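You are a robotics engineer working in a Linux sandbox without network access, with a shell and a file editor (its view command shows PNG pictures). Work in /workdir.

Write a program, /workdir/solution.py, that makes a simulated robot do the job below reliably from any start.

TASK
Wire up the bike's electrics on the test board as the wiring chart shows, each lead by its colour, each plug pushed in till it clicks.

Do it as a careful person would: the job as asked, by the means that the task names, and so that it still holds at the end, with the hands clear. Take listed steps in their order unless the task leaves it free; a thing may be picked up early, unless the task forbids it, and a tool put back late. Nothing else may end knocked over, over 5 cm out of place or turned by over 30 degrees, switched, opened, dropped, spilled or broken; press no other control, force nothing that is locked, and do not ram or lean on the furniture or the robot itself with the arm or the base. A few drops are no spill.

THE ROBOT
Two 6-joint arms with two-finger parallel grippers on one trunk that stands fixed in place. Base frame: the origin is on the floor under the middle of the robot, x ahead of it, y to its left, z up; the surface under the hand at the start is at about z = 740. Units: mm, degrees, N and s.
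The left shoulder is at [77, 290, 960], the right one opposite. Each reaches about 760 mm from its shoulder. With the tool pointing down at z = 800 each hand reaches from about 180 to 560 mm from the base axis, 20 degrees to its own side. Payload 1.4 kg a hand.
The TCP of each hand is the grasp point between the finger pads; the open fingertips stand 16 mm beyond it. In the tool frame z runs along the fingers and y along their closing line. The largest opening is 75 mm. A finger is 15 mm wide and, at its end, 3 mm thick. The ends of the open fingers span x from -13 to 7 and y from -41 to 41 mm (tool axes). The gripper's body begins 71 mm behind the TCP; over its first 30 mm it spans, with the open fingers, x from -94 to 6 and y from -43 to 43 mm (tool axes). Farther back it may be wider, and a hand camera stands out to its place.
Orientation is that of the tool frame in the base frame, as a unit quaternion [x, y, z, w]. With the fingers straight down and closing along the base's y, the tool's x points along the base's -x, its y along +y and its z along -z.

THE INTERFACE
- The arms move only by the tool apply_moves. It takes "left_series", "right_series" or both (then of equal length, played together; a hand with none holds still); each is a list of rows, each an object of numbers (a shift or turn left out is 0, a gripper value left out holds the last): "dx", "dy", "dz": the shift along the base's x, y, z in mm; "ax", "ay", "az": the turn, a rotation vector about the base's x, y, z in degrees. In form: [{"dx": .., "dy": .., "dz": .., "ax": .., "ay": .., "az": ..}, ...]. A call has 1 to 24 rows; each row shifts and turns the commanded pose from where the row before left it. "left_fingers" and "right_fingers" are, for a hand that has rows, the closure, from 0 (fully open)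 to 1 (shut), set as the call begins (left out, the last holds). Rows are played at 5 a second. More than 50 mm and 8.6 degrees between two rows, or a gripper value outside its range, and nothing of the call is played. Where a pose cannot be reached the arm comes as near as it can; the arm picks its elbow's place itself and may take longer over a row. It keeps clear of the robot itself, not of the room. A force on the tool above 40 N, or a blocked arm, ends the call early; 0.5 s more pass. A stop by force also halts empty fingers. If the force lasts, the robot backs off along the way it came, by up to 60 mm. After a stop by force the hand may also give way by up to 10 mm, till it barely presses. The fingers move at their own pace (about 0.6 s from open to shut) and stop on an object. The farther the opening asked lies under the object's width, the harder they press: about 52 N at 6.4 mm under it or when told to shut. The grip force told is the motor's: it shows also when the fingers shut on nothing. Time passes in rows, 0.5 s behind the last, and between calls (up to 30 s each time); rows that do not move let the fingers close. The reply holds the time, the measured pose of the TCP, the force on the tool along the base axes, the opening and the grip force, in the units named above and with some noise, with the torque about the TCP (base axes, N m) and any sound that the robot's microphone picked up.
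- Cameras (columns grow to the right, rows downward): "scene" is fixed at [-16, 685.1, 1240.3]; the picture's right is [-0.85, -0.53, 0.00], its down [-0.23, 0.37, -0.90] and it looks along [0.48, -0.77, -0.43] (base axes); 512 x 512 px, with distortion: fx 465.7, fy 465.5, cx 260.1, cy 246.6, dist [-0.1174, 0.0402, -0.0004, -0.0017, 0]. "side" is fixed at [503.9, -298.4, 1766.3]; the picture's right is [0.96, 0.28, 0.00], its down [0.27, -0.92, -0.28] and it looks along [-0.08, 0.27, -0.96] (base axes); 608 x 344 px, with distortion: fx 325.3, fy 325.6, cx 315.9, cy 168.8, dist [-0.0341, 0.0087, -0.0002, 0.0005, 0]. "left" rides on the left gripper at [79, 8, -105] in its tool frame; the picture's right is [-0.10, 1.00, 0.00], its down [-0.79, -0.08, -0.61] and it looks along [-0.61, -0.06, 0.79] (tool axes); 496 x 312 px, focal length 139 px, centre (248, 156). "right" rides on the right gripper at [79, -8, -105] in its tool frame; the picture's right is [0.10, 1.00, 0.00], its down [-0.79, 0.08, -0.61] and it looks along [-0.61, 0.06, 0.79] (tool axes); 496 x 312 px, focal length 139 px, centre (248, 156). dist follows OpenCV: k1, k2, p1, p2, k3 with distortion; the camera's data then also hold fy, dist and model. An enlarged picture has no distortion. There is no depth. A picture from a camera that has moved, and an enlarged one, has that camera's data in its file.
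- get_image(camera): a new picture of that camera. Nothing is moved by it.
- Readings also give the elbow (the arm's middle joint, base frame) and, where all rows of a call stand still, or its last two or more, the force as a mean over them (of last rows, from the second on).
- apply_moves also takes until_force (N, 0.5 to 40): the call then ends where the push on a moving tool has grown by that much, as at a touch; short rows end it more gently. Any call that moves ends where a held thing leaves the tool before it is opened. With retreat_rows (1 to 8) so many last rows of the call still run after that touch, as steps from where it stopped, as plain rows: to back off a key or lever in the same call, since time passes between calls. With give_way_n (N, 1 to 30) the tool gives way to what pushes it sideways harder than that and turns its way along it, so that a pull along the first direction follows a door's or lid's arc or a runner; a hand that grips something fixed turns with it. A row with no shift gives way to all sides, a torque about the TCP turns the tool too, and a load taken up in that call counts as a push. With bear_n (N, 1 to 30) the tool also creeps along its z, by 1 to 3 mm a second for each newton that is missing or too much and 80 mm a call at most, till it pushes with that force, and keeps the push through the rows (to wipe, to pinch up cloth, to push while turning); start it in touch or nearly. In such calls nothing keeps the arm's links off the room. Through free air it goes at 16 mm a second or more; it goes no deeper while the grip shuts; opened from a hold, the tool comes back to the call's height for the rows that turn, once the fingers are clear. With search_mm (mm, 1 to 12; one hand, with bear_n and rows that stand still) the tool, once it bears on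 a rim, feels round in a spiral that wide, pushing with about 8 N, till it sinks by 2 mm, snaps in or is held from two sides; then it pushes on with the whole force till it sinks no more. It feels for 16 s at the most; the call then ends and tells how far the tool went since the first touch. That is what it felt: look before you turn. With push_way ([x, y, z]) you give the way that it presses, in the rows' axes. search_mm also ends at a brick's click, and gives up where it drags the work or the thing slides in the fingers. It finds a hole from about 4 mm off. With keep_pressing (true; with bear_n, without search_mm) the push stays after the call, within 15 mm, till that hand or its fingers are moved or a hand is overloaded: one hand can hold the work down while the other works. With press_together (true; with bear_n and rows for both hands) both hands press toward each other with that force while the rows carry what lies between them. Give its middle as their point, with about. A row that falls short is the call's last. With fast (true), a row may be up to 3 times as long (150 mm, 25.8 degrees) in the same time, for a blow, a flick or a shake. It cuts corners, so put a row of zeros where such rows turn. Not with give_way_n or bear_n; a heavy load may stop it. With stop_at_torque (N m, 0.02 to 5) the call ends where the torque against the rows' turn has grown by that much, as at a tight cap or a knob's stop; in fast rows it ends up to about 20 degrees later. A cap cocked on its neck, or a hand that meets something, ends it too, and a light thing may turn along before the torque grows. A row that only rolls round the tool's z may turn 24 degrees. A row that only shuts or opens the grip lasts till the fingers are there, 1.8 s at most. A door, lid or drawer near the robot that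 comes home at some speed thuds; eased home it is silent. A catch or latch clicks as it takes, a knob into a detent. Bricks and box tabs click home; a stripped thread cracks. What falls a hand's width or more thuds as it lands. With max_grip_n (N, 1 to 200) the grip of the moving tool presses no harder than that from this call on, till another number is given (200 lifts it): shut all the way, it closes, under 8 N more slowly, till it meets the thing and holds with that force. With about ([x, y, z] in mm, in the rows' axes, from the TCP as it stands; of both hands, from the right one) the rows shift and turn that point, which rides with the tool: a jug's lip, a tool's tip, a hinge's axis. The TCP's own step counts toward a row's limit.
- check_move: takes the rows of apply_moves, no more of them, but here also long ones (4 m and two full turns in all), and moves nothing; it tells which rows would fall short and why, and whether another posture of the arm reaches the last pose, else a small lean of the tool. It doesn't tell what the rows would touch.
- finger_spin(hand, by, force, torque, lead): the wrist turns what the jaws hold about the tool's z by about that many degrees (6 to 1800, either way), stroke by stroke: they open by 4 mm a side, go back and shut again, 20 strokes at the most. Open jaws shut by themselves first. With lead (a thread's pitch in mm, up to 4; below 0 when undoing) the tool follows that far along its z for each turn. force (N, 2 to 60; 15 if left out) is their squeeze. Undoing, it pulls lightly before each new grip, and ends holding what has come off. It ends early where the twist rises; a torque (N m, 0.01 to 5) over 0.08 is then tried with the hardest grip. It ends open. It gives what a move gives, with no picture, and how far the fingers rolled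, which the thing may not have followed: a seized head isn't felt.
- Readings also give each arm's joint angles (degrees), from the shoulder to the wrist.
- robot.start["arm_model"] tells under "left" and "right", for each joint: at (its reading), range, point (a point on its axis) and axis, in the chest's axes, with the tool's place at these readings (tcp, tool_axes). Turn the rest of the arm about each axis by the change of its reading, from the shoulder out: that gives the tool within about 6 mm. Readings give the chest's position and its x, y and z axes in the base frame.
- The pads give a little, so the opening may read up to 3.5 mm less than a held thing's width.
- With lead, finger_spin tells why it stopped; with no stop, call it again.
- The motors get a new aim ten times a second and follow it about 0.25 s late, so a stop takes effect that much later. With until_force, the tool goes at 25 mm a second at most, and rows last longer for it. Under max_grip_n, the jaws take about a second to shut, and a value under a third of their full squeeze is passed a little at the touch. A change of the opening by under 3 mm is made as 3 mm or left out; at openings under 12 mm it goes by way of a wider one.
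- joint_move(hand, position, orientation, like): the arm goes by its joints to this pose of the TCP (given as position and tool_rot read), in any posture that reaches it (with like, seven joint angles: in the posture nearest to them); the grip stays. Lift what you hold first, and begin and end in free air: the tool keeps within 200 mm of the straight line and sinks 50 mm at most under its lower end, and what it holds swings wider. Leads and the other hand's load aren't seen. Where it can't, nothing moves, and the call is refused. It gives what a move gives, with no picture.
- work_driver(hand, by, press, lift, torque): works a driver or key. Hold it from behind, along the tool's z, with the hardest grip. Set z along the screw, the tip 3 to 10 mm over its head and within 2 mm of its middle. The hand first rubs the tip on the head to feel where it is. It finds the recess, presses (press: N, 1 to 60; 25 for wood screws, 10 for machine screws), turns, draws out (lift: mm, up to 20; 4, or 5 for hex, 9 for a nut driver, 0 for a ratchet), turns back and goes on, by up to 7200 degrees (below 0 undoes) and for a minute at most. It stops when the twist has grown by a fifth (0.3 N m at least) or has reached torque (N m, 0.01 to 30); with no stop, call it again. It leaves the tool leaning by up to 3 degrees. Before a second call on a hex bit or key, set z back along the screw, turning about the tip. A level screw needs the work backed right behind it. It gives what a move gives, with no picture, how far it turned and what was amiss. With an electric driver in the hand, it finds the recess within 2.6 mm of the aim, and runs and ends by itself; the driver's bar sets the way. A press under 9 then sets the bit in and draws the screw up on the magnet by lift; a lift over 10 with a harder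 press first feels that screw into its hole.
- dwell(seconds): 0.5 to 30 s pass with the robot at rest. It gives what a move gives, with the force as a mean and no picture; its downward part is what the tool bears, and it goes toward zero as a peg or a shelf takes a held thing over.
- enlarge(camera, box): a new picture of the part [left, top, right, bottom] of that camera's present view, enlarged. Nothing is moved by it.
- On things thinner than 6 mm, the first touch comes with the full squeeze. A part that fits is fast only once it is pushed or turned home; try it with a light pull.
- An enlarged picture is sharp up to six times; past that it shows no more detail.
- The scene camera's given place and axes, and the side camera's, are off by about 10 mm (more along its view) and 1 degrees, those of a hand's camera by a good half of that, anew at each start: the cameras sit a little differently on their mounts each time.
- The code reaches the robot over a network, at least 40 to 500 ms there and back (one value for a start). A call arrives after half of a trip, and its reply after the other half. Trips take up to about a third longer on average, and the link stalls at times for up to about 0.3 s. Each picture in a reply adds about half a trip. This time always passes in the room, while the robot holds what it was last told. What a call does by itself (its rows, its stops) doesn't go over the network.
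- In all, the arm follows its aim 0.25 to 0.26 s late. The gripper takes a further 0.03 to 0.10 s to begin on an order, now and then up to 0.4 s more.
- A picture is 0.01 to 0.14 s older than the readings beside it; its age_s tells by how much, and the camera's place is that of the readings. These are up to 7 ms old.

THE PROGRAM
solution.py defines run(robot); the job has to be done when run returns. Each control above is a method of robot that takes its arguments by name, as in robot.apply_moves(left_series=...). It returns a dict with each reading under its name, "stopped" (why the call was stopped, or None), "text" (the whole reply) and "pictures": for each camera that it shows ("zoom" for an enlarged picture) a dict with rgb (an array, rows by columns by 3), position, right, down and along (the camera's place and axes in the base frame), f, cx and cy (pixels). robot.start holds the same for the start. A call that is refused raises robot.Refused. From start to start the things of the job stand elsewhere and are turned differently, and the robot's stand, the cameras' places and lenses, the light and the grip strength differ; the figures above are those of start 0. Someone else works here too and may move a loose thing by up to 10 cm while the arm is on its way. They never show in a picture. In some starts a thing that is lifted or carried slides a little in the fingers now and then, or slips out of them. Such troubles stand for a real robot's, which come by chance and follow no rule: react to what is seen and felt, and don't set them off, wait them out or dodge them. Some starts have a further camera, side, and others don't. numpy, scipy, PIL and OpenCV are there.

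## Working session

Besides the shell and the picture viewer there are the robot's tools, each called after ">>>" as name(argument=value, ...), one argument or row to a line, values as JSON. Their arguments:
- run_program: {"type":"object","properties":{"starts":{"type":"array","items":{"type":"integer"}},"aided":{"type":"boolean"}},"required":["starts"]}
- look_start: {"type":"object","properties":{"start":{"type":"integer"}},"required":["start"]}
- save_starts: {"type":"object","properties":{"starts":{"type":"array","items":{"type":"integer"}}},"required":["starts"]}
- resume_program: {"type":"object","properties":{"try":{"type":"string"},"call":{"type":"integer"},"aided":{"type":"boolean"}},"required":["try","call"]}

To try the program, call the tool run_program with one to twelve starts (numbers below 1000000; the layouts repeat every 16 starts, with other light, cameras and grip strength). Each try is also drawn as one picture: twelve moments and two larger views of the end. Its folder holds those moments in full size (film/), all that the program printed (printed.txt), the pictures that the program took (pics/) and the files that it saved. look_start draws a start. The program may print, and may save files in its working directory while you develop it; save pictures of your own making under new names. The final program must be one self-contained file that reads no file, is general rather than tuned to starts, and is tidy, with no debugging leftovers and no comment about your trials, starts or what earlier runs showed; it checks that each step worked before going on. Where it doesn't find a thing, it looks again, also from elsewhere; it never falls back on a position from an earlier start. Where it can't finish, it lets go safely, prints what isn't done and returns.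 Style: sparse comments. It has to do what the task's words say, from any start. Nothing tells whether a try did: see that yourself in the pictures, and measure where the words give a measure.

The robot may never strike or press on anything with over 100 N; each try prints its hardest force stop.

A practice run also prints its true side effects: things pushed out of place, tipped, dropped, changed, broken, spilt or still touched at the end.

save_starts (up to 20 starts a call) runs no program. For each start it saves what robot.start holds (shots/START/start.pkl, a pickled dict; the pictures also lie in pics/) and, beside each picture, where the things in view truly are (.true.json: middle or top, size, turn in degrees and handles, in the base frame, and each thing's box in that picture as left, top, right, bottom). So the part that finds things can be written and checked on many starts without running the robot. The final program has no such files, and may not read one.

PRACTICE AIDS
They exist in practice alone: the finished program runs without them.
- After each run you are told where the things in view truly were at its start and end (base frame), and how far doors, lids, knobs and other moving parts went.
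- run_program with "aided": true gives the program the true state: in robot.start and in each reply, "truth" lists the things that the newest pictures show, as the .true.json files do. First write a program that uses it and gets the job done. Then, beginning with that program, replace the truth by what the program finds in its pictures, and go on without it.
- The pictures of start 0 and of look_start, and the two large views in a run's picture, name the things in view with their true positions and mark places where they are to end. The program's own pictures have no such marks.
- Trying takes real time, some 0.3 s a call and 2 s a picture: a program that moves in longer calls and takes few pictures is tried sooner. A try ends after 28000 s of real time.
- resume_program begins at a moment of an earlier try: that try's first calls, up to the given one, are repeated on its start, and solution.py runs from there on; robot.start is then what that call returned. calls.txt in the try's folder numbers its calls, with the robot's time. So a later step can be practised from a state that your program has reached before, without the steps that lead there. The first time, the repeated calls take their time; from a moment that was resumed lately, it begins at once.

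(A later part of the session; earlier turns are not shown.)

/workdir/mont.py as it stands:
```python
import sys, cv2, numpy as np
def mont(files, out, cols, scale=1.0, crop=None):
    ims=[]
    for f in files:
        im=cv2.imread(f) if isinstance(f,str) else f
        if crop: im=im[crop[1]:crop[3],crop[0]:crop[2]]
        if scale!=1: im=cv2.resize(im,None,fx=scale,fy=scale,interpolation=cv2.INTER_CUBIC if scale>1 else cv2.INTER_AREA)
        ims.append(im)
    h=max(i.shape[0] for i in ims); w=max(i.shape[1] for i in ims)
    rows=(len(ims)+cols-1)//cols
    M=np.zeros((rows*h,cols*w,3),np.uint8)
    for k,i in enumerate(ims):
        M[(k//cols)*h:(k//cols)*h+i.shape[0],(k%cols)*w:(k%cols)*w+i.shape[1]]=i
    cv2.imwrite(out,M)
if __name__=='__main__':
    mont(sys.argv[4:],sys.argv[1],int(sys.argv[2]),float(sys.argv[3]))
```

>>> run_program(
  starts=[94,95,97,98,99,100,101,102,103,104,112,124],
)

```text
start 94: the program ran to its end; ended at 765 s after 500 calls; force stops 0; side effects: none; picture: runs/057_start94/film.png
truly, at the start (base frame, mm): white lead middle [320.0, 93.0, 743.0]; white plug middle [429.0, 66.0, 746.0], turned -109.0 degrees; white plug middle [410.0, 24.0, 746.0], turned -116.0 degrees; purple lead middle [327.0, -388.0, 744.0]; purple plug middle [426.0, -330.0, 746.0], turned -71.0 degrees; purple plug middle [438.0, -377.0, 746.0], turned -75.0 degrees; orange lead middle [363.0, 201.0, 742.0]; orange plug middle [462.0, 257.0, 746.0], turned -73.0 degrees; orange plug middle [476.0, 211.0, 746.0], turned -73.0 degrees; red lead middle [293.0, -147.0, 742.0]; red plug middle [406.0, -160.0, 746.0], turned -109.0 degrees; red plug middle [390.0, -205.0, 746.0], turned -109.0 degrees; yellow lead middle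 [360.0, 130.0, 743.0]; yellow plug middle [471.0, 152.0, 746.0], turned -91.0 degrees; yellow plug middle [469.0, 102.0, 746.0], turned -92.0 degrees; blue lead middle [307.0, -455.0, 743.0]
truly, at the end (base frame, mm): white lead middle [439.0, 157.0, 758.0]; white plug middle [529.0, 278.0, 778.0], turned -89.0 degrees; white plug middle [529.0, 34.0, 778.0], turned -90.0 degrees; purple lead middle [421.0, 149.0, 758.0]; purple plug middle [529.0, 188.0, 778.0], turned -90.0 degrees; purple plug middle [529.0, 120.0, 777.0], turned -90.0 degrees; orange lead middle [425.0, 1.0, 758.0]; orange plug middle [529.0, 77.0, 777.0], turned -90.0 degrees; orange plug middle [529.0, -70.0, 777.0], turned -91.0 degrees; red lead middle [425.0, -102.0, 757.0]; red plug middle [529.0, -27.0, 778.0], turned -90.0 degrees; red plug middle [529.0, -178.0, 778.0], turned -90.0 degrees; yellow lead middle [425.0, -209.0, 758.0]; yellow plug middle [529.0, -135.0, 778.0], turned -90.0 degrees; yellow plug middle [529.0, -283.0, 778.0], turned -90.0 degrees; blue lead middle [425.0, -316.0, 762.0]
All leads are plugged in.

start 95: the program ran to its end; ended at 774 s after 470 calls; force stops 0; side effects: none; picture: runs/057_start95/film.png
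truly, at the start (base frame, mm): white lead middle [322.0, 72.0, 742.0]; white plug middle [431.0, 100.0, 746.0], turned -88.0 degrees; white plug middle [433.0, 52.0, 746.0], turned -88.0 degrees; purple lead middle [300.0, -290.0, 742.0]; purple plug middle [412.0, -272.0, 746.0], turned -93.0 degrees; purple plug middle [409.0, -320.0, 746.0], turned -93.0 degrees; orange lead middle [327.0, 376.0, 742.0]; orange plug middle [437.0, 351.0, 746.0], turned -115.0 degrees; orange plug middle [417.0, 307.0, 746.0], turned -115.0 degrees; red lead middle [270.0, -112.0, 742.0]; red plug middle [382.0, -126.0, 746.0], turned -110.0 degrees; red plug middle [366.0, -171.0, 746.0], turned -110.0 degrees; yellow lead middle [309.0, 160.0, 742.0]; yellow plug middle [408.0, 216.0, 746.0], turned -73.0 degrees; yellow plug middle [422.0, 170.0, 746.0], turned -73.0 degrees; blue lead middle [282.0, -377.0, 742.0]
truly, at the end (base frame, mm): white lead middle [388.0, 206.0, 763.0]; white plug middle [479.0, 328.0, 778.0], turned -90.0 degrees; white plug middle [479.0, 84.0, 778.0], turned -90.0 degrees; purple lead middle [371.0, 205.0, 757.0]; purple plug middle [479.0, 238.0, 778.0], turned -90.0 degrees; purple plug middle [479.0, 170.0, 778.0], turned -90.0 degrees; orange lead middle [375.0, 52.0, 759.0]; orange plug middle [479.0, 127.0, 778.0], turned -90.0 degrees; orange plug middle [479.0, -20.0, 778.0], turned -90.0 degrees; red lead middle [375.0, -51.0, 758.0]; red plug middle [479.0, 23.0, 778.0], turned -90.0 degrees; red plug middle [479.0, -128.0, 778.0], turned -90.0 degrees; yellow lead middle [375.0, -159.0, 757.0]; yellow plug middle [479.0, -85.0, 778.0], turned -90.0 degrees; yellow plug middle [479.0, -233.0, 777.0], turned -90.0 degrees; blue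 lead middle [374.0, -266.0, 758.0]
All leads are plugged in.

start 97: the program ran to its end; ended at 938 s after 516 calls; force stops 1, the hardest at 40 N; side effects: none; picture: runs/057_start97/film.png
truly, at the start (base frame, mm): white lead middle [330.0, 78.0, 742.0]; white plug middle [443.0, 66.0, 746.0], turned -108.0 degrees; white plug middle [428.0, 20.0, 746.0], turned -108.0 degrees; purple lead middle [253.0, -332.0, 741.0]; purple plug middle [360.0, -289.0, 746.0], turned -78.0 degrees; purple plug middle [362.0, -333.0, 747.0], turned -75.0 degrees; orange lead middle [347.0, 297.0, 742.0]; orange plug middle [460.0, 296.0, 746.0], turned -103.0 degrees; orange plug middle [449.0, 249.0, 746.0], turned -103.0 degrees; red lead middle [285.0, -168.0, 743.0]; red plug middle [381.0, -159.0, 747.0], turned -111.0 degrees; red plug middle [406.0, -205.0, 746.0], turned -95.0 degrees; yellow lead middle [336.0, 180.0, 742.0]; yellow plug middle [447.0, 201.0, 746.0], turned -91.0 degrees; yellow plug middle [446.0, 153.0, 746.0], turned -91.0 degrees; blue lead middle [337.0, -384.0, 743.0]
truly, at the end (base frame, mm): white lead middle [439.0, 157.0, 758.0]; white plug middle [529.0, 278.0, 777.0], turned -90.0 degrees; white plug middle [529.0, 34.0, 778.0], turned -90.0 degrees; purple lead middle [421.0, 156.0, 758.0]; purple plug middle [529.0, 188.0, 778.0], turned -90.0 degrees; purple plug middle [529.0, 120.0, 778.0], turned -90.0 degrees; orange lead middle [425.0, 4.0, 760.0]; orange plug middle [529.0, 77.0, 778.0], turned -90.0 degrees; orange plug middle [529.0, -70.0, 778.0], turned -90.0 degrees; red lead middle [425.0, -104.0, 761.0]; red plug middle [529.0, -178.0, 778.0], turned 90.0 degrees; red plug middle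 [529.0, -27.0, 777.0], turned 90.0 degrees; yellow lead middle [425.0, -208.0, 759.0]; yellow plug middle [529.0, -135.0, 778.0], turned -89.0 degrees; yellow plug middle [529.0, -283.0, 778.0], turned -90.0 degrees; blue lead middle [428.0, -314.0, 760.0]
All leads are plugged in.

start 98: the program ran to its end; ended at 667 s after 465 calls; force stops 0; side effects: none; picture: runs/057_start98/film.png
truly, at the start (base frame, mm): white lead middle [311.0, 81.0, 742.0]; white plug middle [419.0, 112.0, 746.0], turned -86.0 degrees; white plug middle [423.0, 65.0, 746.0], turned -86.0 degrees; purple lead middle [275.0, -198.0, 742.0]; purple plug middle [387.0, -187.0, 746.0], turned -97.0 degrees; purple plug middle [382.0, -235.0, 746.0], turned -97.0 degrees; orange lead middle [321.0, 379.0, 742.0]; orange plug middle [430.0, 407.0, 746.0], turned -88.0 degrees; orange plug middle [432.0, 359.0, 746.0], turned -88.0 degrees; red lead middle [335.0, -38.0, 743.0]; red plug middle [448.0, -53.0, 746.0], turned -104.0 degrees; red plug middle [431.0, -97.0, 746.0], turned -110.0 degrees; yellow lead middle [336.0, 229.0, 742.0]; yellow plug middle [438.0, 279.0, 746.0], turned -76.0 degrees; yellow plug middle [449.0, 232.0, 746.0], turned -76.0 degrees; blue lead middle [304.0, -281.0, 742.0]
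truly, at the end (base frame, mm): white lead middle [388.0, 256.0, 764.0]; white plug middle [479.0, 378.0, 779.0], turned -89.0 degrees; white plug middle [479.0, 134.0, 778.0], turned -90.0 degrees; purple lead middle [371.0, 255.0, 757.0]; purple plug middle [479.0, 287.0, 778.0], turned -90.0 degrees; purple plug middle [479.0, 220.0, 778.0], turned -90.0 degrees; orange lead middle [375.0, 104.0, 757.0]; orange plug middle [479.0, 177.0, 778.0], turned -90.0 degrees; orange plug middle [479.0, 30.0, 778.0], turned -90.0 degrees; red lead middle [374.0, -3.0, 759.0]; red plug middle [479.0, 73.0, 778.0], turned -90.0 degrees; red plug middle [479.0, -78.0, 779.0], turned -90.0 degrees; yellow lead middle [375.0, -109.0, 758.0]; yellow plug middle [479.0, -35.0, 777.0], turned -90.0 degrees; yellow plug middle [479.0, -183.0, 778.0], turned -90.0 degrees; blue lead middle [374.0, -215.0, 759.0]
All leads are plugged in.

start 99: the program ran to its end; ended at 753 s after 504 calls; force stops 0; side effects: none; picture: runs/057_start99/film.png
truly, at the start (base frame, mm): white lead middle [333.0, 119.0, 742.0]; white plug middle [447.0, 116.0, 746.0], turned -104.0 degrees; white plug middle [435.0, 70.0, 746.0], turned -104.0 degrees; purple lead middle [289.0, -325.0, 743.0]; purple plug middle [368.0, -244.0, 746.0], turned -57.0 degrees; purple plug middle [395.0, -284.0, 747.0], turned -57.0 degrees; orange lead middle [372.0, 310.0, 742.0]; orange plug middle [483.0, 342.0, 746.0], turned -86.0 degrees; orange plug middle [481.0, 293.0, 746.0], turned -84.0 degrees; red lead middle [327.0, -129.0, 742.0]; red plug middle [440.0, -131.0, 746.0], turned -103.0 degrees; red plug middle [430.0, -178.0, 746.0], turned -103.0 degrees; yellow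 lead middle [320.0, 233.0, 742.0]; yellow plug middle [425.0, 220.0, 746.0], turned -110.0 degrees; yellow plug middle [423.0, 178.0, 746.0], turned -115.0 degrees; blue lead middle [370.0, -375.0, 742.0]
truly, at the end (base frame, mm): white lead middle [438.0, 204.0, 765.0]; white plug middle [529.0, 328.0, 778.0], turned -90.0 degrees; white plug middle [529.0, 84.0, 778.0], turned -90.0 degrees; purple lead middle [421.0, 199.0, 759.0]; purple plug middle [529.0, 237.0, 779.0], turned -90.0 degrees; purple plug middle [529.0, 170.0, 778.0], turned -90.0 degrees; orange lead middle [425.0, 53.0, 759.0]; orange plug middle [529.0, 127.0, 778.0], turned -90.0 degrees; orange plug middle [529.0, -20.0, 778.0], turned -90.0 degrees; red lead middle [425.0, -52.0, 757.0]; red plug middle [529.0, 23.0, 778.0], turned -90.0 degrees; red plug middle [529.0, -128.0, 778.0], turned -90.0 degrees; yellow lead middle [425.0, -160.0, 759.0]; yellow plug middle [529.0, -85.0, 778.0], turned -90.0 degrees; yellow plug middle [529.0, -233.0, 778.0], turned -90.0 degrees; blue lead middle [424.0, -265.0, 759.0]
All leads are plugged in.

start 100: the program ran to its end; ended at 788 s after 462 calls; force stops 0; side effects: none; picture: runs/057_start100/film.png
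truly, at the start (base frame, mm): white lead middle [296.0, -27.0, 742.0]; white plug middle [402.0, 15.0, 746.0], turned -81.0 degrees; white plug middle [409.0, -32.0, 746.0], turned -81.0 degrees; purple lead middle [257.0, -362.0, 742.0]; purple plug middle [368.0, -340.0, 746.0], turned -91.0 degrees; purple plug middle [367.0, -388.0, 746.0], turned -91.0 degrees; orange lead middle [265.0, 209.0, 742.0]; orange plug middle [377.0, 221.0, 746.0], turned -96.0 degrees; orange plug middle [372.0, 173.0, 746.0], turned -96.0 degrees; red lead middle [316.0, -214.0, 742.0]; red plug middle [429.0, -217.0, 746.0], turned -103.0 degrees; red plug middle [418.0, -263.0, 746.0], turned -103.0 degrees; yellow lead middle [280.0, 129.0, 742.0]; yellow plug middle [393.0, 128.0, 746.0], turned -103.0 degrees; yellow plug middle [382.0, 81.0, 746.0], turned -103.0 degrees; blue lead middle [312.0, -480.0, 742.0]
truly, at the end (base frame, mm): white lead middle [388.0, 105.0, 763.0]; white plug middle [479.0, 228.0, 778.0], turned -90.0 degrees; white plug middle [479.0, -16.0, 778.0], turned -90.0 degrees; purple lead middle [371.0, 102.0, 757.0]; purple plug middle [479.0, 138.0, 778.0], turned -91.0 degrees; purple plug middle [479.0, 70.0, 778.0], turned -90.0 degrees; orange lead middle [375.0, -47.0, 757.0]; orange plug middle [479.0, 27.0, 778.0], turned -90.0 degrees; orange plug middle [479.0, -120.0, 778.0], turned -90.0 degrees; red lead middle [374.0, -154.0, 758.0]; red plug middle [479.0, -77.0, 777.0], turned -90.0 degrees; red plug middle [478.0, -228.0, 777.0], turned -89.0 degrees; yellow lead middle [375.0, -260.0, 757.0]; yellow plug middle [479.0, -185.0, 778.0], turned -90.0 degrees; yellow plug middle [479.0, -334.0, 778.0], turned -89.0 degrees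; blue lead middle [374.0, -366.0, 759.0]
All leads are plugged in.

start 101: the program ran to its end; ended at 806 s after 483 calls; force stops 0; side effects: none; picture: runs/057_start101/film.png
truly, at the start (base frame, mm): white lead middle [336.0, 169.0, 742.0]; white plug middle [449.0, 155.0, 746.0], turned -110.0 degrees; white plug middle [432.0, 110.0, 746.0], turned -110.0 degrees; purple lead middle [395.0, -161.0, 742.0]; purple plug middle [498.0, -206.0, 746.0], turned -125.0 degrees; purple plug middle [470.0, -245.0, 746.0], turned -125.0 degrees; orange lead middle [384.0, 396.0, 742.0]; orange plug middle [497.0, 385.0, 746.0], turned -108.0 degrees; orange plug middle [482.0, 339.0, 746.0], turned -108.0 degrees; red lead middle [252.0, -29.0, 741.0]; red plug middle [364.0, -45.0, 746.0], turned -110.0 degrees; red plug middle [348.0, -90.0, 746.0], turned -110.0 degrees; yellow lead middle [336.0, 240.0, 742.0]; yellow plug middle [448.0, 258.0, 746.0], turned -93.0 degrees; yellow plug middle [446.0, 210.0, 746.0], turned -93.0 degrees; blue lead middle [349.0, -338.0, 742.0]
truly, at the end (base frame, mm): white lead middle [438.0, 254.0, 763.0]; white plug middle [529.0, 378.0, 778.0], turned -90.0 degrees; white plug middle [529.0, 134.0, 778.0], turned -91.0 degrees; purple lead middle [421.0, 256.0, 757.0]; purple plug middle [529.0, 287.0, 778.0], turned -90.0 degrees; purple plug middle [529.0, 220.0, 778.0], turned -90.0 degrees; orange lead middle [425.0, 104.0, 758.0]; orange plug middle [529.0, 177.0, 778.0], turned -90.0 degrees; orange plug middle [529.0, 30.0, 778.0], turned -91.0 degrees; red lead middle [425.0, -3.0, 757.0]; red plug middle [529.0, 73.0, 778.0], turned -90.0 degrees; red plug middle [529.0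, -78.0, 778.0], turned -90.0 degrees; yellow lead middle [425.0, -109.0, 758.0]; yellow plug middle [529.0, -35.0, 778.0], turned -90.0 degrees; yellow plug middle [529.0, -184.0, 778.0], turned -90.0 degrees; blue lead middle [425.0, -216.0, 757.0]
All leads are plugged in.

start 102: the program ran to its end; ended at 772 s after 506 calls; force stops 0; side effects: none; picture: runs/057_start102/film.png
truly, at the start (base frame, mm): white lead middle [384.0, -28.0, 742.0]; white plug middle [472.0, 44.0, 746.0], turned -63.0 degrees; white plug middle [494.0, 1.0, 746.0], turned -63.0 degrees; purple lead middle [308.0, -252.0, 742.0]; purple plug middle [414.0, -214.0, 746.0], turned -83.0 degrees; purple plug middle [420.0, -262.0, 746.0], turned -83.0 degrees; orange lead middle [349.0, 329.0, 742.0]; orange plug middle [459.0, 304.0, 746.0], turned -115.0 degrees; orange plug middle [439.0, 261.0, 746.0], turned -115.0 degrees; red lead middle [368.0, -178.0, 742.0]; red plug middle [478.0, -150.0, 746.0], turned -88.0 degrees; red plug middle [479.0, -198.0, 746.0], turned -88.0 degrees; yellow lead middle [355.0, 127.0, 742.0]; yellow plug middle [467.0, 139.0, 746.0], turned -96.0 degrees; yellow plug middle [462.0, 91.0, 746.0], turned -96.0 degrees; blue lead middle [385.0, -382.0, 742.0]
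truly, at the end (base frame, mm): white lead middle [438.0, 155.0, 761.0]; white plug middle [529.0, 278.0, 778.0], turned -90.0 degrees; white plug middle [529.0, 34.0, 778.0], turned -90.0 degrees; purple lead middle [422.0, 161.0, 757.0]; purple plug middle [529.0, 188.0, 777.0], turned -90.0 degrees; purple plug middle [529.0, 120.0, 778.0], turned -91.0 degrees; orange lead middle [424.0, 6.0, 759.0]; orange plug middle [529.0, 77.0, 778.0], turned -90.0 degrees; orange plug middle [529.0, -69.0, 778.0], turned -94.0 degrees; red lead middle [426.0, -104.0, 755.0]; red plug middle [529.0, -27.0, 778.0], turned -90.0 degrees; red plug middle [529.0, -178.0, 778.0], turned -90.0 degrees; yellow lead middle [425.0, -211.0, 759.0]; yellow plug middle [529.0, -135.0, 777.0], turned -90.0 degrees; yellow plug middle [529.0, -284.0, 778.0], turned -90.0 degrees; blue lead middle [425.0, -316.0, 758.0]
All leads are plugged in.

start 103: the program ran to its end; ended at 1110 s after 662 calls; force stops 0; side effects: none; picture: runs/057_start103/film.png
truly, at the start (base frame, mm): white lead middle [362.0, 41.0, 743.0]; white plug middle [477.0, 48.0, 746.0], turned -93.0 degrees; white plug middle [465.0, 9.0, 746.0], turned -95.0 degrees; purple lead middle [258.0, -325.0, 742.0]; purple plug middle [352.0, -263.0, 746.0], turned -69.0 degrees; purple plug middle [369.0, -308.0, 746.0], turned -69.0 degrees; orange lead middle [334.0, 334.0, 742.0]; orange plug middle [443.0, 303.0, 746.0], turned -118.0 degrees; orange plug middle [420.0, 261.0, 746.0], turned -118.0 degrees; red lead middle [301.0, -124.0, 742.0]; red plug middle [411.0, -152.0, 746.0], turned -117.0 degrees; red plug middle [389.0, -195.0, 746.0], turned -117.0 degrees; yellow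 lead middle [362.0, 169.0, 742.0]; yellow plug middle [473.0, 187.0, 746.0], turned -93.0 degrees; yellow plug middle [470.0, 139.0, 746.0], turned -93.0 degrees; blue lead middle [280.0, -461.0, 742.0]
truly, at the end (base frame, mm): white lead middle [439.0, 156.0, 758.0]; white plug middle [529.0, 278.0, 778.0], turned -90.0 degrees; white plug middle [529.0, 34.0, 778.0], turned -90.0 degrees; purple lead middle [424.0, 140.0, 765.0]; purple plug middle [529.0, 120.0, 779.0], turned 10.0 degrees; purple plug middle [529.0, 188.0, 778.0], turned 90.0 degrees; orange lead middle [425.0, 5.0, 758.0]; orange plug middle [529.0, 77.0, 777.0], turned -90.0 degrees; orange plug middle [529.0, -70.0, 778.0], turned -90.0 degrees; red lead middle [425.0, -101.0, 757.0]; red plug middle [529.0, -27.0, 777.0], turned -89.0 degrees; red plug middle [529.0, -178.0, 778.0], turned -90.0 degrees; yellow lead middle [425.0, -210.0, 759.0]; yellow plug middle [529.0, -135.0, 778.0], turned -90.0 degrees; yellow plug middle [529.0, -283.0, 778.0], turned -90.0 degrees; blue lead middle [425.0, -315.0, 759.0]
All leads are plugged in.

start 104: the program ran to its end; ended at 776 s after 501 calls; force stops 0; side effects: none; picture: runs/057_start104/film.png
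truly, at the start (base frame, mm): white lead middle [310.0, 159.0, 742.0]; white plug middle [422.0, 151.0, 746.0], turned -107.0 degrees; white plug middle [409.0, 105.0, 746.0], turned -107.0 degrees; purple lead middle [296.0, -180.0, 744.0]; purple plug middle [403.0, -220.0, 746.0], turned -124.0 degrees; purple plug middle [374.0, -259.0, 746.0], turned -121.0 degrees; orange lead middle [283.0, 389.0, 742.0]; orange plug middle [395.0, 400.0, 746.0], turned -96.0 degrees; orange plug middle [390.0, 352.0, 746.0], turned -97.0 degrees; red lead middle [270.0, -152.0, 743.0]; red plug middle [361.0, -90.0, 746.0], turned -71.0 degrees; red plug middle [386.0, -137.0, 746.0], turned -75.0 degrees; yellow lead middle [299.0, 241.0, 742.0]; yellow plug middle [404.0, 282.0, 746.0], turned -81.0 degrees; yellow plug middle [412.0, 235.0, 746.0], turned -81.0 degrees; blue lead middle [305.0, -333.0, 742.0]
truly, at the end (base frame, mm): white lead middle [389.0, 256.0, 760.0]; white plug middle [479.0, 378.0, 779.0], turned -90.0 degrees; white plug middle [479.0, 134.0, 779.0], turned -90.0 degrees; purple lead middle [371.0, 257.0, 762.0]; purple plug middle [479.0, 220.0, 778.0], turned 90.0 degrees; purple plug middle [479.0, 288.0, 777.0], turned 90.0 degrees; orange lead middle [375.0, 105.0, 760.0]; orange plug middle [479.0, 177.0, 778.0], turned -90.0 degrees; orange plug middle [479.0, 30.0, 778.0], turned -91.0 degrees; red lead middle [375.0, -3.0, 758.0]; red plug middle [479.0, 73.0, 779.0], turned -90.0 degrees; red plug middle [479.0, -78.0, 778.0], turned -90.0 degrees; yellow lead middle [375.0, -110.0, 758.0]; yellow plug middle [479.0, -35.0, 777.0], turned -90.0 degrees; yellow plug middle [479.0, -184.0, 778.0], turned -90.0 degrees; blue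 lead middle [374.0, -216.0, 758.0]
All leads are plugged in.

start 112: the program ran to its end; ended at 1145 s after 739 calls; force stops 2, the hardest at 40 N; side effects: none; picture: runs/057_start112/film.png
truly, at the start (base frame, mm): white lead middle [337.0, 112.0, 742.0]; white plug middle [452.0, 122.0, 746.0], turned -103.0 degrees; white plug middle [441.0, 75.0, 746.0], turned -103.0 degrees; purple lead middle [289.0, -199.0, 742.0]; purple plug middle [393.0, -244.0, 746.0], turned -128.0 degrees; purple plug middle [363.0, -283.0, 746.0], turned -120.0 degrees; orange lead middle [279.0, 268.0, 743.0]; orange plug middle [389.0, 295.0, 746.0], turned -87.0 degrees; orange plug middle [384.0, 278.0, 746.0], turned -71.0 degrees; red lead middle [257.0, -178.0, 744.0]; red plug middle [359.0, -145.0, 746.0], turned -92.0 degrees; red plug middle [374.0, -199.0, 747.0], turned -90.0 degrees; yellow lead middle [266.0, 199.0, 742.0]; yellow plug middle [378.0, 189.0, 746.0], turned -104.0 degrees; yellow plug middle [364.0, 143.0, 746.0], turned -109.0 degrees; blue lead middle [333.0, -325.0, 742.0]
truly, at the end (base frame, mm): white lead middle [388.0, 203.0, 764.0]; white plug middle [479.0, 328.0, 778.0], turned -89.0 degrees; white plug middle [479.0, 84.0, 778.0], turned -90.0 degrees; purple lead middle [371.0, 204.0, 758.0]; purple plug middle [479.0, 238.0, 778.0], turned -90.0 degrees; purple plug middle [479.0, 170.0, 778.0], turned -90.0 degrees; orange lead middle [379.0, 71.0, 764.0]; orange plug middle [479.0, 127.0, 778.0], turned 19.0 degrees; orange plug middle [479.0, -20.0, 778.0], turned -90.0 degrees; red lead middle [375.0, -53.0, 758.0]; red plug middle [479.0, 23.0, 777.0], turned -90.0 degrees; red plug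 middle [479.0, -128.0, 778.0], turned -90.0 degrees; yellow lead middle [375.0, -157.0, 758.0]; yellow plug middle [479.0, -85.0, 778.0], turned -90.0 degrees; yellow plug middle [479.0, -234.0, 778.0], turned -90.0 degrees; blue lead middle [376.0, -276.0, 758.0]
All leads are plugged in.

start 124: the program ran to its end; ended at 756 s after 501 calls; force stops 0; side effects: none; picture: runs/057_start124/film.png
truly, at the start (base frame, mm): white lead middle [363.0, 73.0, 743.0]; white plug middle [468.0, 45.0, 746.0], turned -121.0 degrees; white plug middle [452.0, -2.0, 746.0], turned -117.0 degrees; purple lead middle [290.0, -343.0, 742.0]; purple plug middle [386.0, -283.0, 746.0], turned -70.0 degrees; purple plug middle [402.0, -329.0, 746.0], turned -70.0 degrees; orange lead middle [323.0, 235.0, 742.0]; orange plug middle [421.0, 292.0, 746.0], turned -72.0 degrees; orange plug middle [436.0, 246.0, 746.0], turned -72.0 degrees; red lead middle [357.0, -206.0, 742.0]; red plug middle [470.0, -213.0, 746.0], turned -106.0 degrees; red plug middle [457.0, -259.0, 746.0], turned -106.0 degrees; yellow lead middle [328.0, 93.0, 744.0]; yellow plug middle [432.0, 136.0, 747.0], turned -82.0 degrees; yellow plug middle [441.0, 86.0, 747.0], turned -81.0 degrees; blue lead middle [382.0, -436.0, 742.0]
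truly, at the end (base frame, mm): white lead middle [440.0, 156.0, 760.0]; white plug middle [529.0, 34.0, 778.0], turned 90.0 degrees; white plug middle [529.0, 278.0, 777.0], turned 90.0 degrees; purple lead middle [421.0, 159.0, 758.0]; purple plug middle [529.0, 188.0, 778.0], turned -90.0 degrees; purple plug middle [529.0, 121.0, 778.0], turned -91.0 degrees; orange lead middle [425.0, 5.0, 758.0]; orange plug middle [529.0, 77.0, 778.0], turned -90.0 degrees; orange plug middle [529.0, -70.0, 777.0], turned -90.0 degrees; red lead middle [425.0, -104.0, 756.0]; red plug middle [529.0, -27.0, 777.0], turned -90.0 degrees; red plug middle [529.0, -178.0, 778.0], turned -90.0 degrees; yellow lead middle [425.0, -209.0, 758.0]; yellow plug middle [529.0, -135.0, 778.0], turned -90.0 degrees; yellow plug middle [529.0, -283.0, 779.0], turned -90.0 degrees; blue lead middle [424.0, -319.0, 759.0]
All leads are plugged in.
```

```bash
cd /workdir && md5sum solution.py solution_final_a.py && ls runs | tail -15 && cat last.py sel2.py && ls runs/057_start97 runs/057_start97/film && ls runs/057_start97/pics | tail -10
```

```text
43863d64058c1c15d08177e264292484  solution.py
43863d64058c1c15d08177e264292484  solution_final_a.py
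056_start92
056_start93
056_start96
057_start100
057_start101
057_start102
057_start103
057_start104
057_start112
057_start124
057_start94
057_start95
057_start97
057_start98
057_start99
"""last N pictures of a try"""
import cv2,glob,sys,numpy as np
from mont import mont
fs=sorted(glob.glob(f'runs/{sys.argv[1]}/pics/*.png'),key=lambda f:int(f.split('/')[-1].split('_')[0]))
fs=[f for f in fs if '/000_' not in f][-int(sys.argv[2]):]
out=[]
for f in fs:
    im=cv2.imread(f); c=np.zeros((512,512,3),np.uint8); c[:min(512,im.shape[0]),:min(512,im.shape[1])]=im[:512,:512]; out.append(c)
mont(out,'v/a.png',int(sys.argv[3]),float(sys.argv[4]))
"""python3 sel2.py cols scale RUN:i,j RUN:k ..."""
import sys,glob,cv2
from mont import mont
cols=int(sys.argv[1]); sc=float(sys.argv[2]); ims=[]
for spec in sys.argv[3:]:
    d,idx=spec.split(':')
    if '_' not in d: a,b=d.split('/'); d=f'{int(a):03d}_start{b}'
    fs=[f for f in sorted(glob.glob(f'runs/{d}/pics/*.png'),key=lambda f:int(f.split('/')[-1].split('_')[0])) if '/000_' not in f]
    for k in map(int,idx.split(',')):
        im=cv2.imread(fs[k])
        if im.shape[1]==496: im=im[::-1,::-1].copy()
        cv2.putText(im,d.split('start')[1]+':'+str(k),(4,22),0,.7,(0,255,255),2); ims.append(im)
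mont(ims,'v/a.png',cols,sc)
runs/057_start97:
calls.txt
film
film.png
pics
printed.txt
solution.py

runs/057_start97/film:
00_0s.png
01_37s.png
02_77s.png
03_114s.png
04_167s.png
05_237s.png
06_298s.png
07_421s.png
08_585s.png
09_721s.png
10_845s.png
11_938s.png
563_zoom.json
563_zoom.png
566_zoom.json
566_zoom.png
567_zoom.json
567_zoom.png
568_zoom.json
568_zoom.png
569_zoom.json
569_zoom.png
```

```bash
cd /workdir && for n in 94 95 97 98 99 100 101 102 103 104 112 124; do echo "== $n"; wc -l < runs/057_start$n/calls.txt; cat runs/057_start$n/printed.txt | tail -5; done; head -20 runs/057_start97/calls.txt | cut -c1-250
```

```text
== 94
500
All leads are plugged in.
== 95
470
All leads are plugged in.
== 97
516
All leads are plugged in.
== 98
465
All leads are plugged in.
== 99
504
All leads are plugged in.
== 100
462
All leads are plugged in.
== 101
483
All leads are plugged in.
== 102
506
All leads are plugged in.
== 103
662
All leads are plugged in.
== 104
501
All leads are plugged in.
== 112
739
All leads are plugged in.
== 124
501
All leads are plugged in.
1 3.0 s apply_moves
2 3.4 s enlarge
3 3.9 s enlarge
4 4.4 s enlarge
5 4.9 s enlarge
6 7.0 s apply_moves
7 7.3 s enlarge
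8 7.9 s enlarge
9 8.4 s enlarge
10 9.1 s enlarge
11 9.7 s enlarge
12 10.2 s enlarge
13 13.1 s apply_moves
14 14.9 s apply_moves
15 15.3 s enlarge
16 17.4 s apply_moves
17 17.8 s enlarge
18 20.1 s apply_moves
19 20.5 s enlarge
20 23.0 s apply_moves
```

```bash
cd /workdir && cat mont.py; grep -hv -E "^[0-9]+ [0-9.]+ s (apply_moves|enlarge|get_image|check_move|dwell|joint_move)$" runs/057_start*/calls.txt | head -20; python3 last.py 057_start97 20 5 .5
```

```text
import sys, cv2, numpy as np
def mont(files, out, cols, scale=1.0, crop=None):
    ims=[]
    for f in files:
        im=cv2.imread(f) if isinstance(f,str) else f
        if crop: im=im[crop[1]:crop[3],crop[0]:crop[2]]
        if scale!=1: im=cv2.resize(im,None,fx=scale,fy=scale,interpolation=cv2.INTER_CUBIC if scale>1 else cv2.INTER_AREA)
        ims.append(im)
    h=max(i.shape[0] for i in ims); w=max(i.shape[1] for i in ims)
    rows=(len(ims)+cols-1)//cols
    M=np.zeros((rows*h,cols*w,3),np.uint8)
    for k,i in enumerate(ims):
        M[(k//cols)*h:(k//cols)*h+i.shape[0],(k%cols)*w:(k%cols)*w+i.shape[1]]=i
    cv2.imwrite(out,M)
if __name__=='__main__':
    mont(sys.argv[4:],sys.argv[1],int(sys.argv[2]),float(sys.argv[3]))
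```

View /workdir/v/a.png

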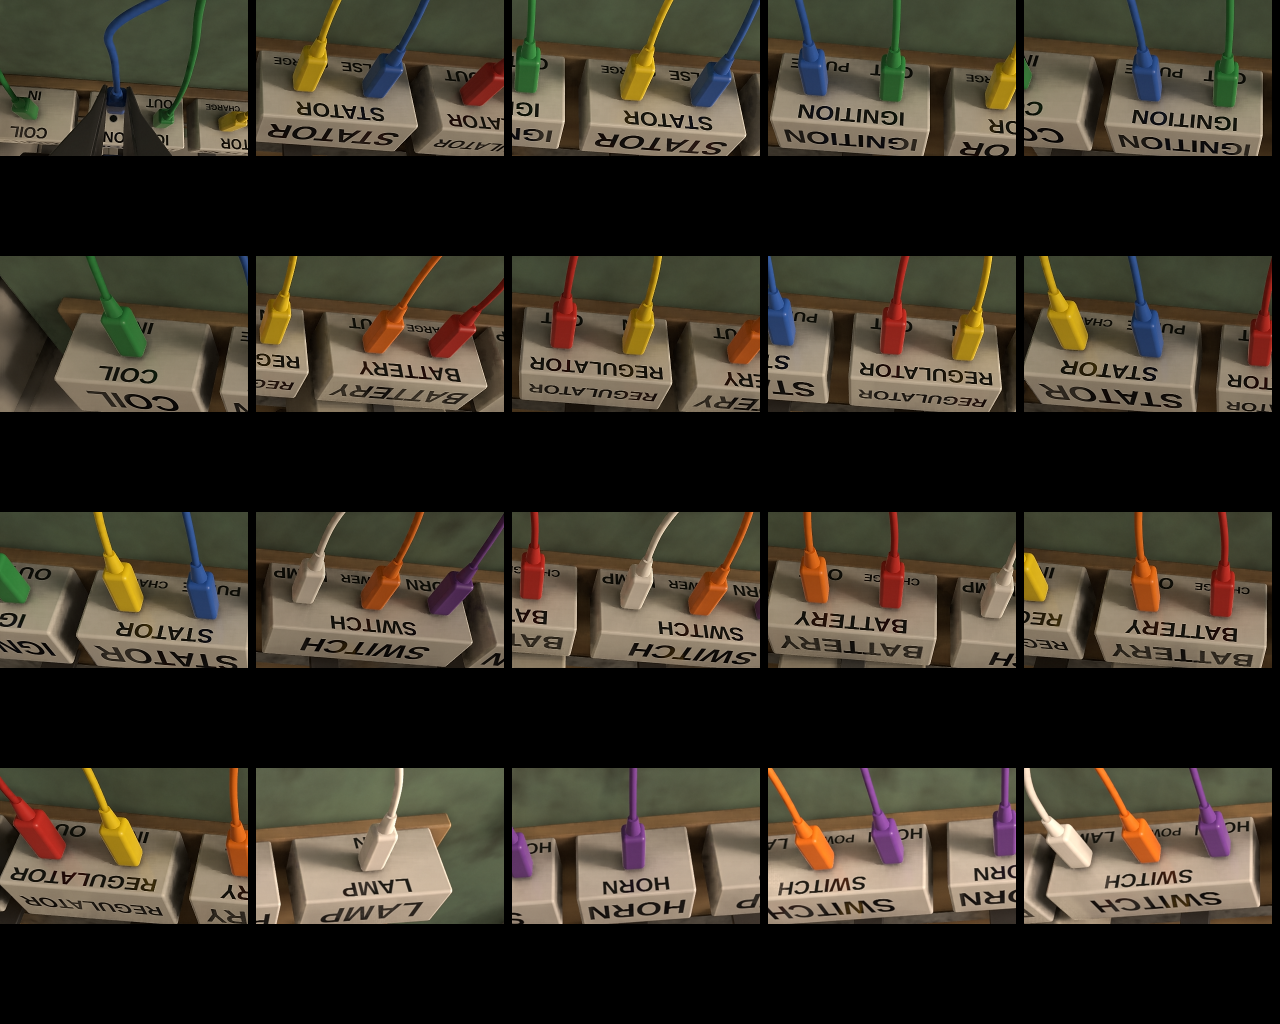

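```bash
cd /workdir && cat > gb.py <<'E'
import sys,glob,cv2,numpy as np
from mont import mont
ims=[]
for d in sys.argv[1:]:
    fs=[f for f in sorted(glob.glob(f'runs/{d}/pics/*.png'),key=lambda f:int(f.split('/')[-1].split('_')[0])) if '/000_' not in f]
    for k in (-19,-17,-16,-15):
        im=cv2.imread(fs[k])[::-1,::-1].copy()
        cv2.putText(im,d.split('start')[1]+':'+str(k),(4,22),0,.7,(0,255,255),2); ims.append(im)
mont(ims,'v/a.png',4,.6)
E
python3 gb.py 057_start94 057_start95 057_start98 057_start99 057_start100 057_start101 && cp v/a.png v/b.png && python3 gb.py 057_start102 057_start103 057_start104 057_start112 057_start124
```

```text
(no output)
```

View /workdir/v/b.png

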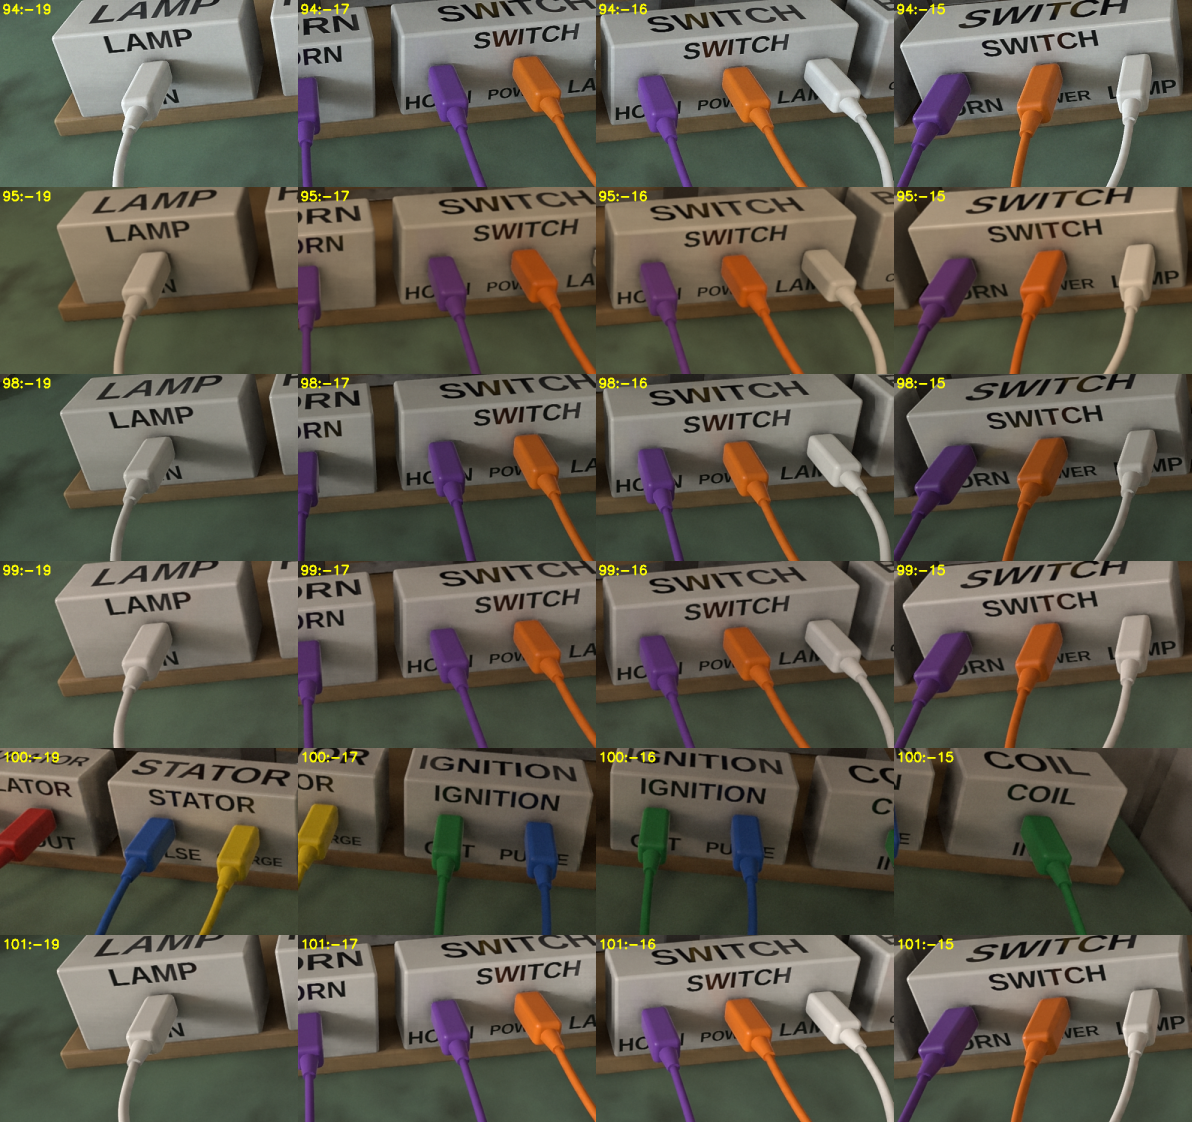

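View /workdir/v/a.png

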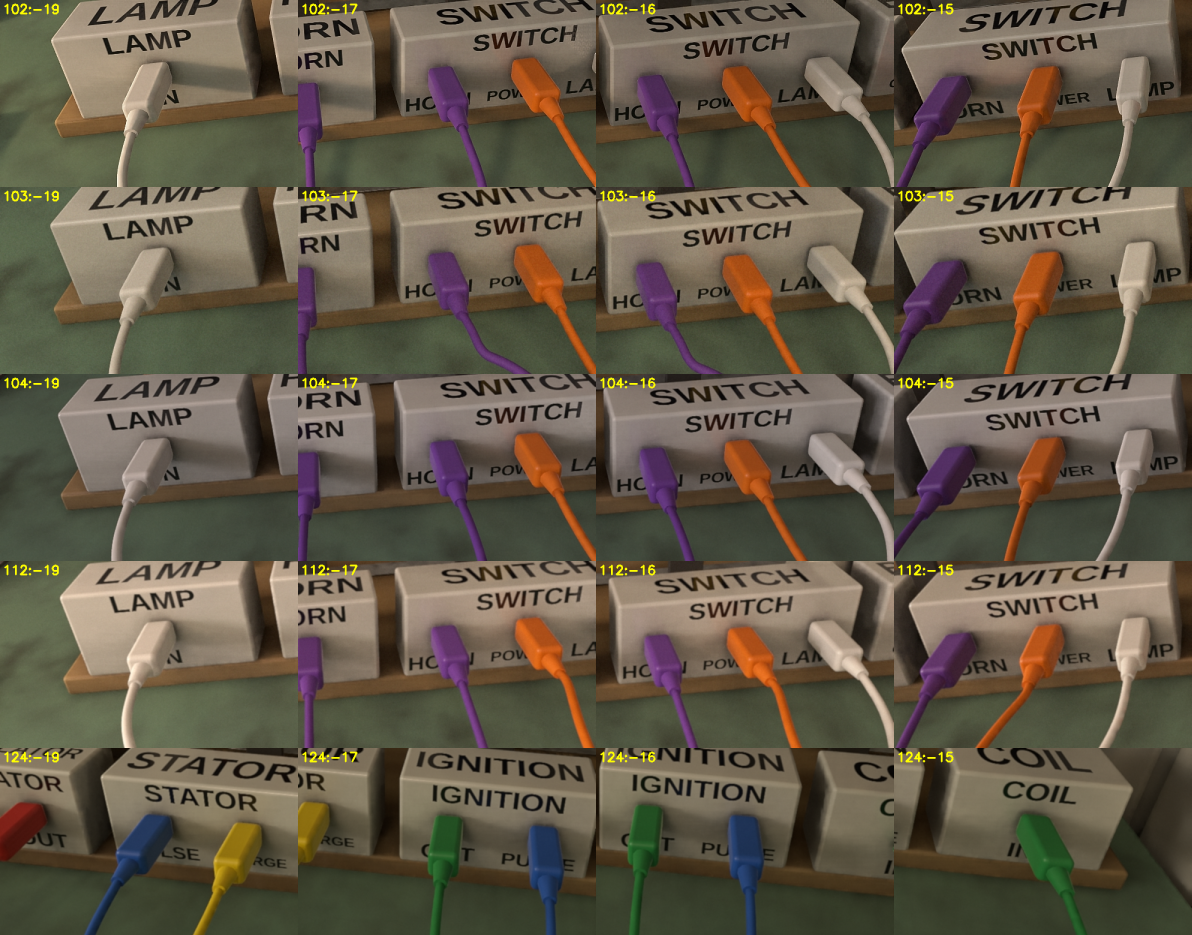

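```bash
cd /workdir && cat > gb.py <<'E'
import sys,glob,cv2,numpy as np
from mont import mont
ims=[]
for d in sys.argv[1:]:
    fs=[f for f in sorted(glob.glob(f'runs/{d}/pics/*.png'),key=lambda f:int(f.split('/')[-1].split('_')[0])) if '/000_' not in f]
    def blue(k):
        h=cv2.cvtColor(cv2.imread(fs[k]),cv2.COLOR_BGR2HSV)
        return ((h[...,0]>100)&(h[...,0]<118)&(h[...,1]>120)&(h[...,2]>40)).sum()
    ks=(-19,-17,-15) if blue(-17)>500 else (-5,-3,-1)
    for k in ks:
        im=cv2.imread(fs[k])[::-1,::-1].copy()
        cv2.putText(im,d.split('start')[1]+':'+str(k),(4,22),0,.7,(0,255,255),2); ims.append(im)
mont(ims,'v/a.png',6,.5)
E
python3 gb.py 057_start94 057_start95 057_start98 057_start99 057_start101 057_start102 057_start103 057_start104 057_start112
```

```text
(no output)
```

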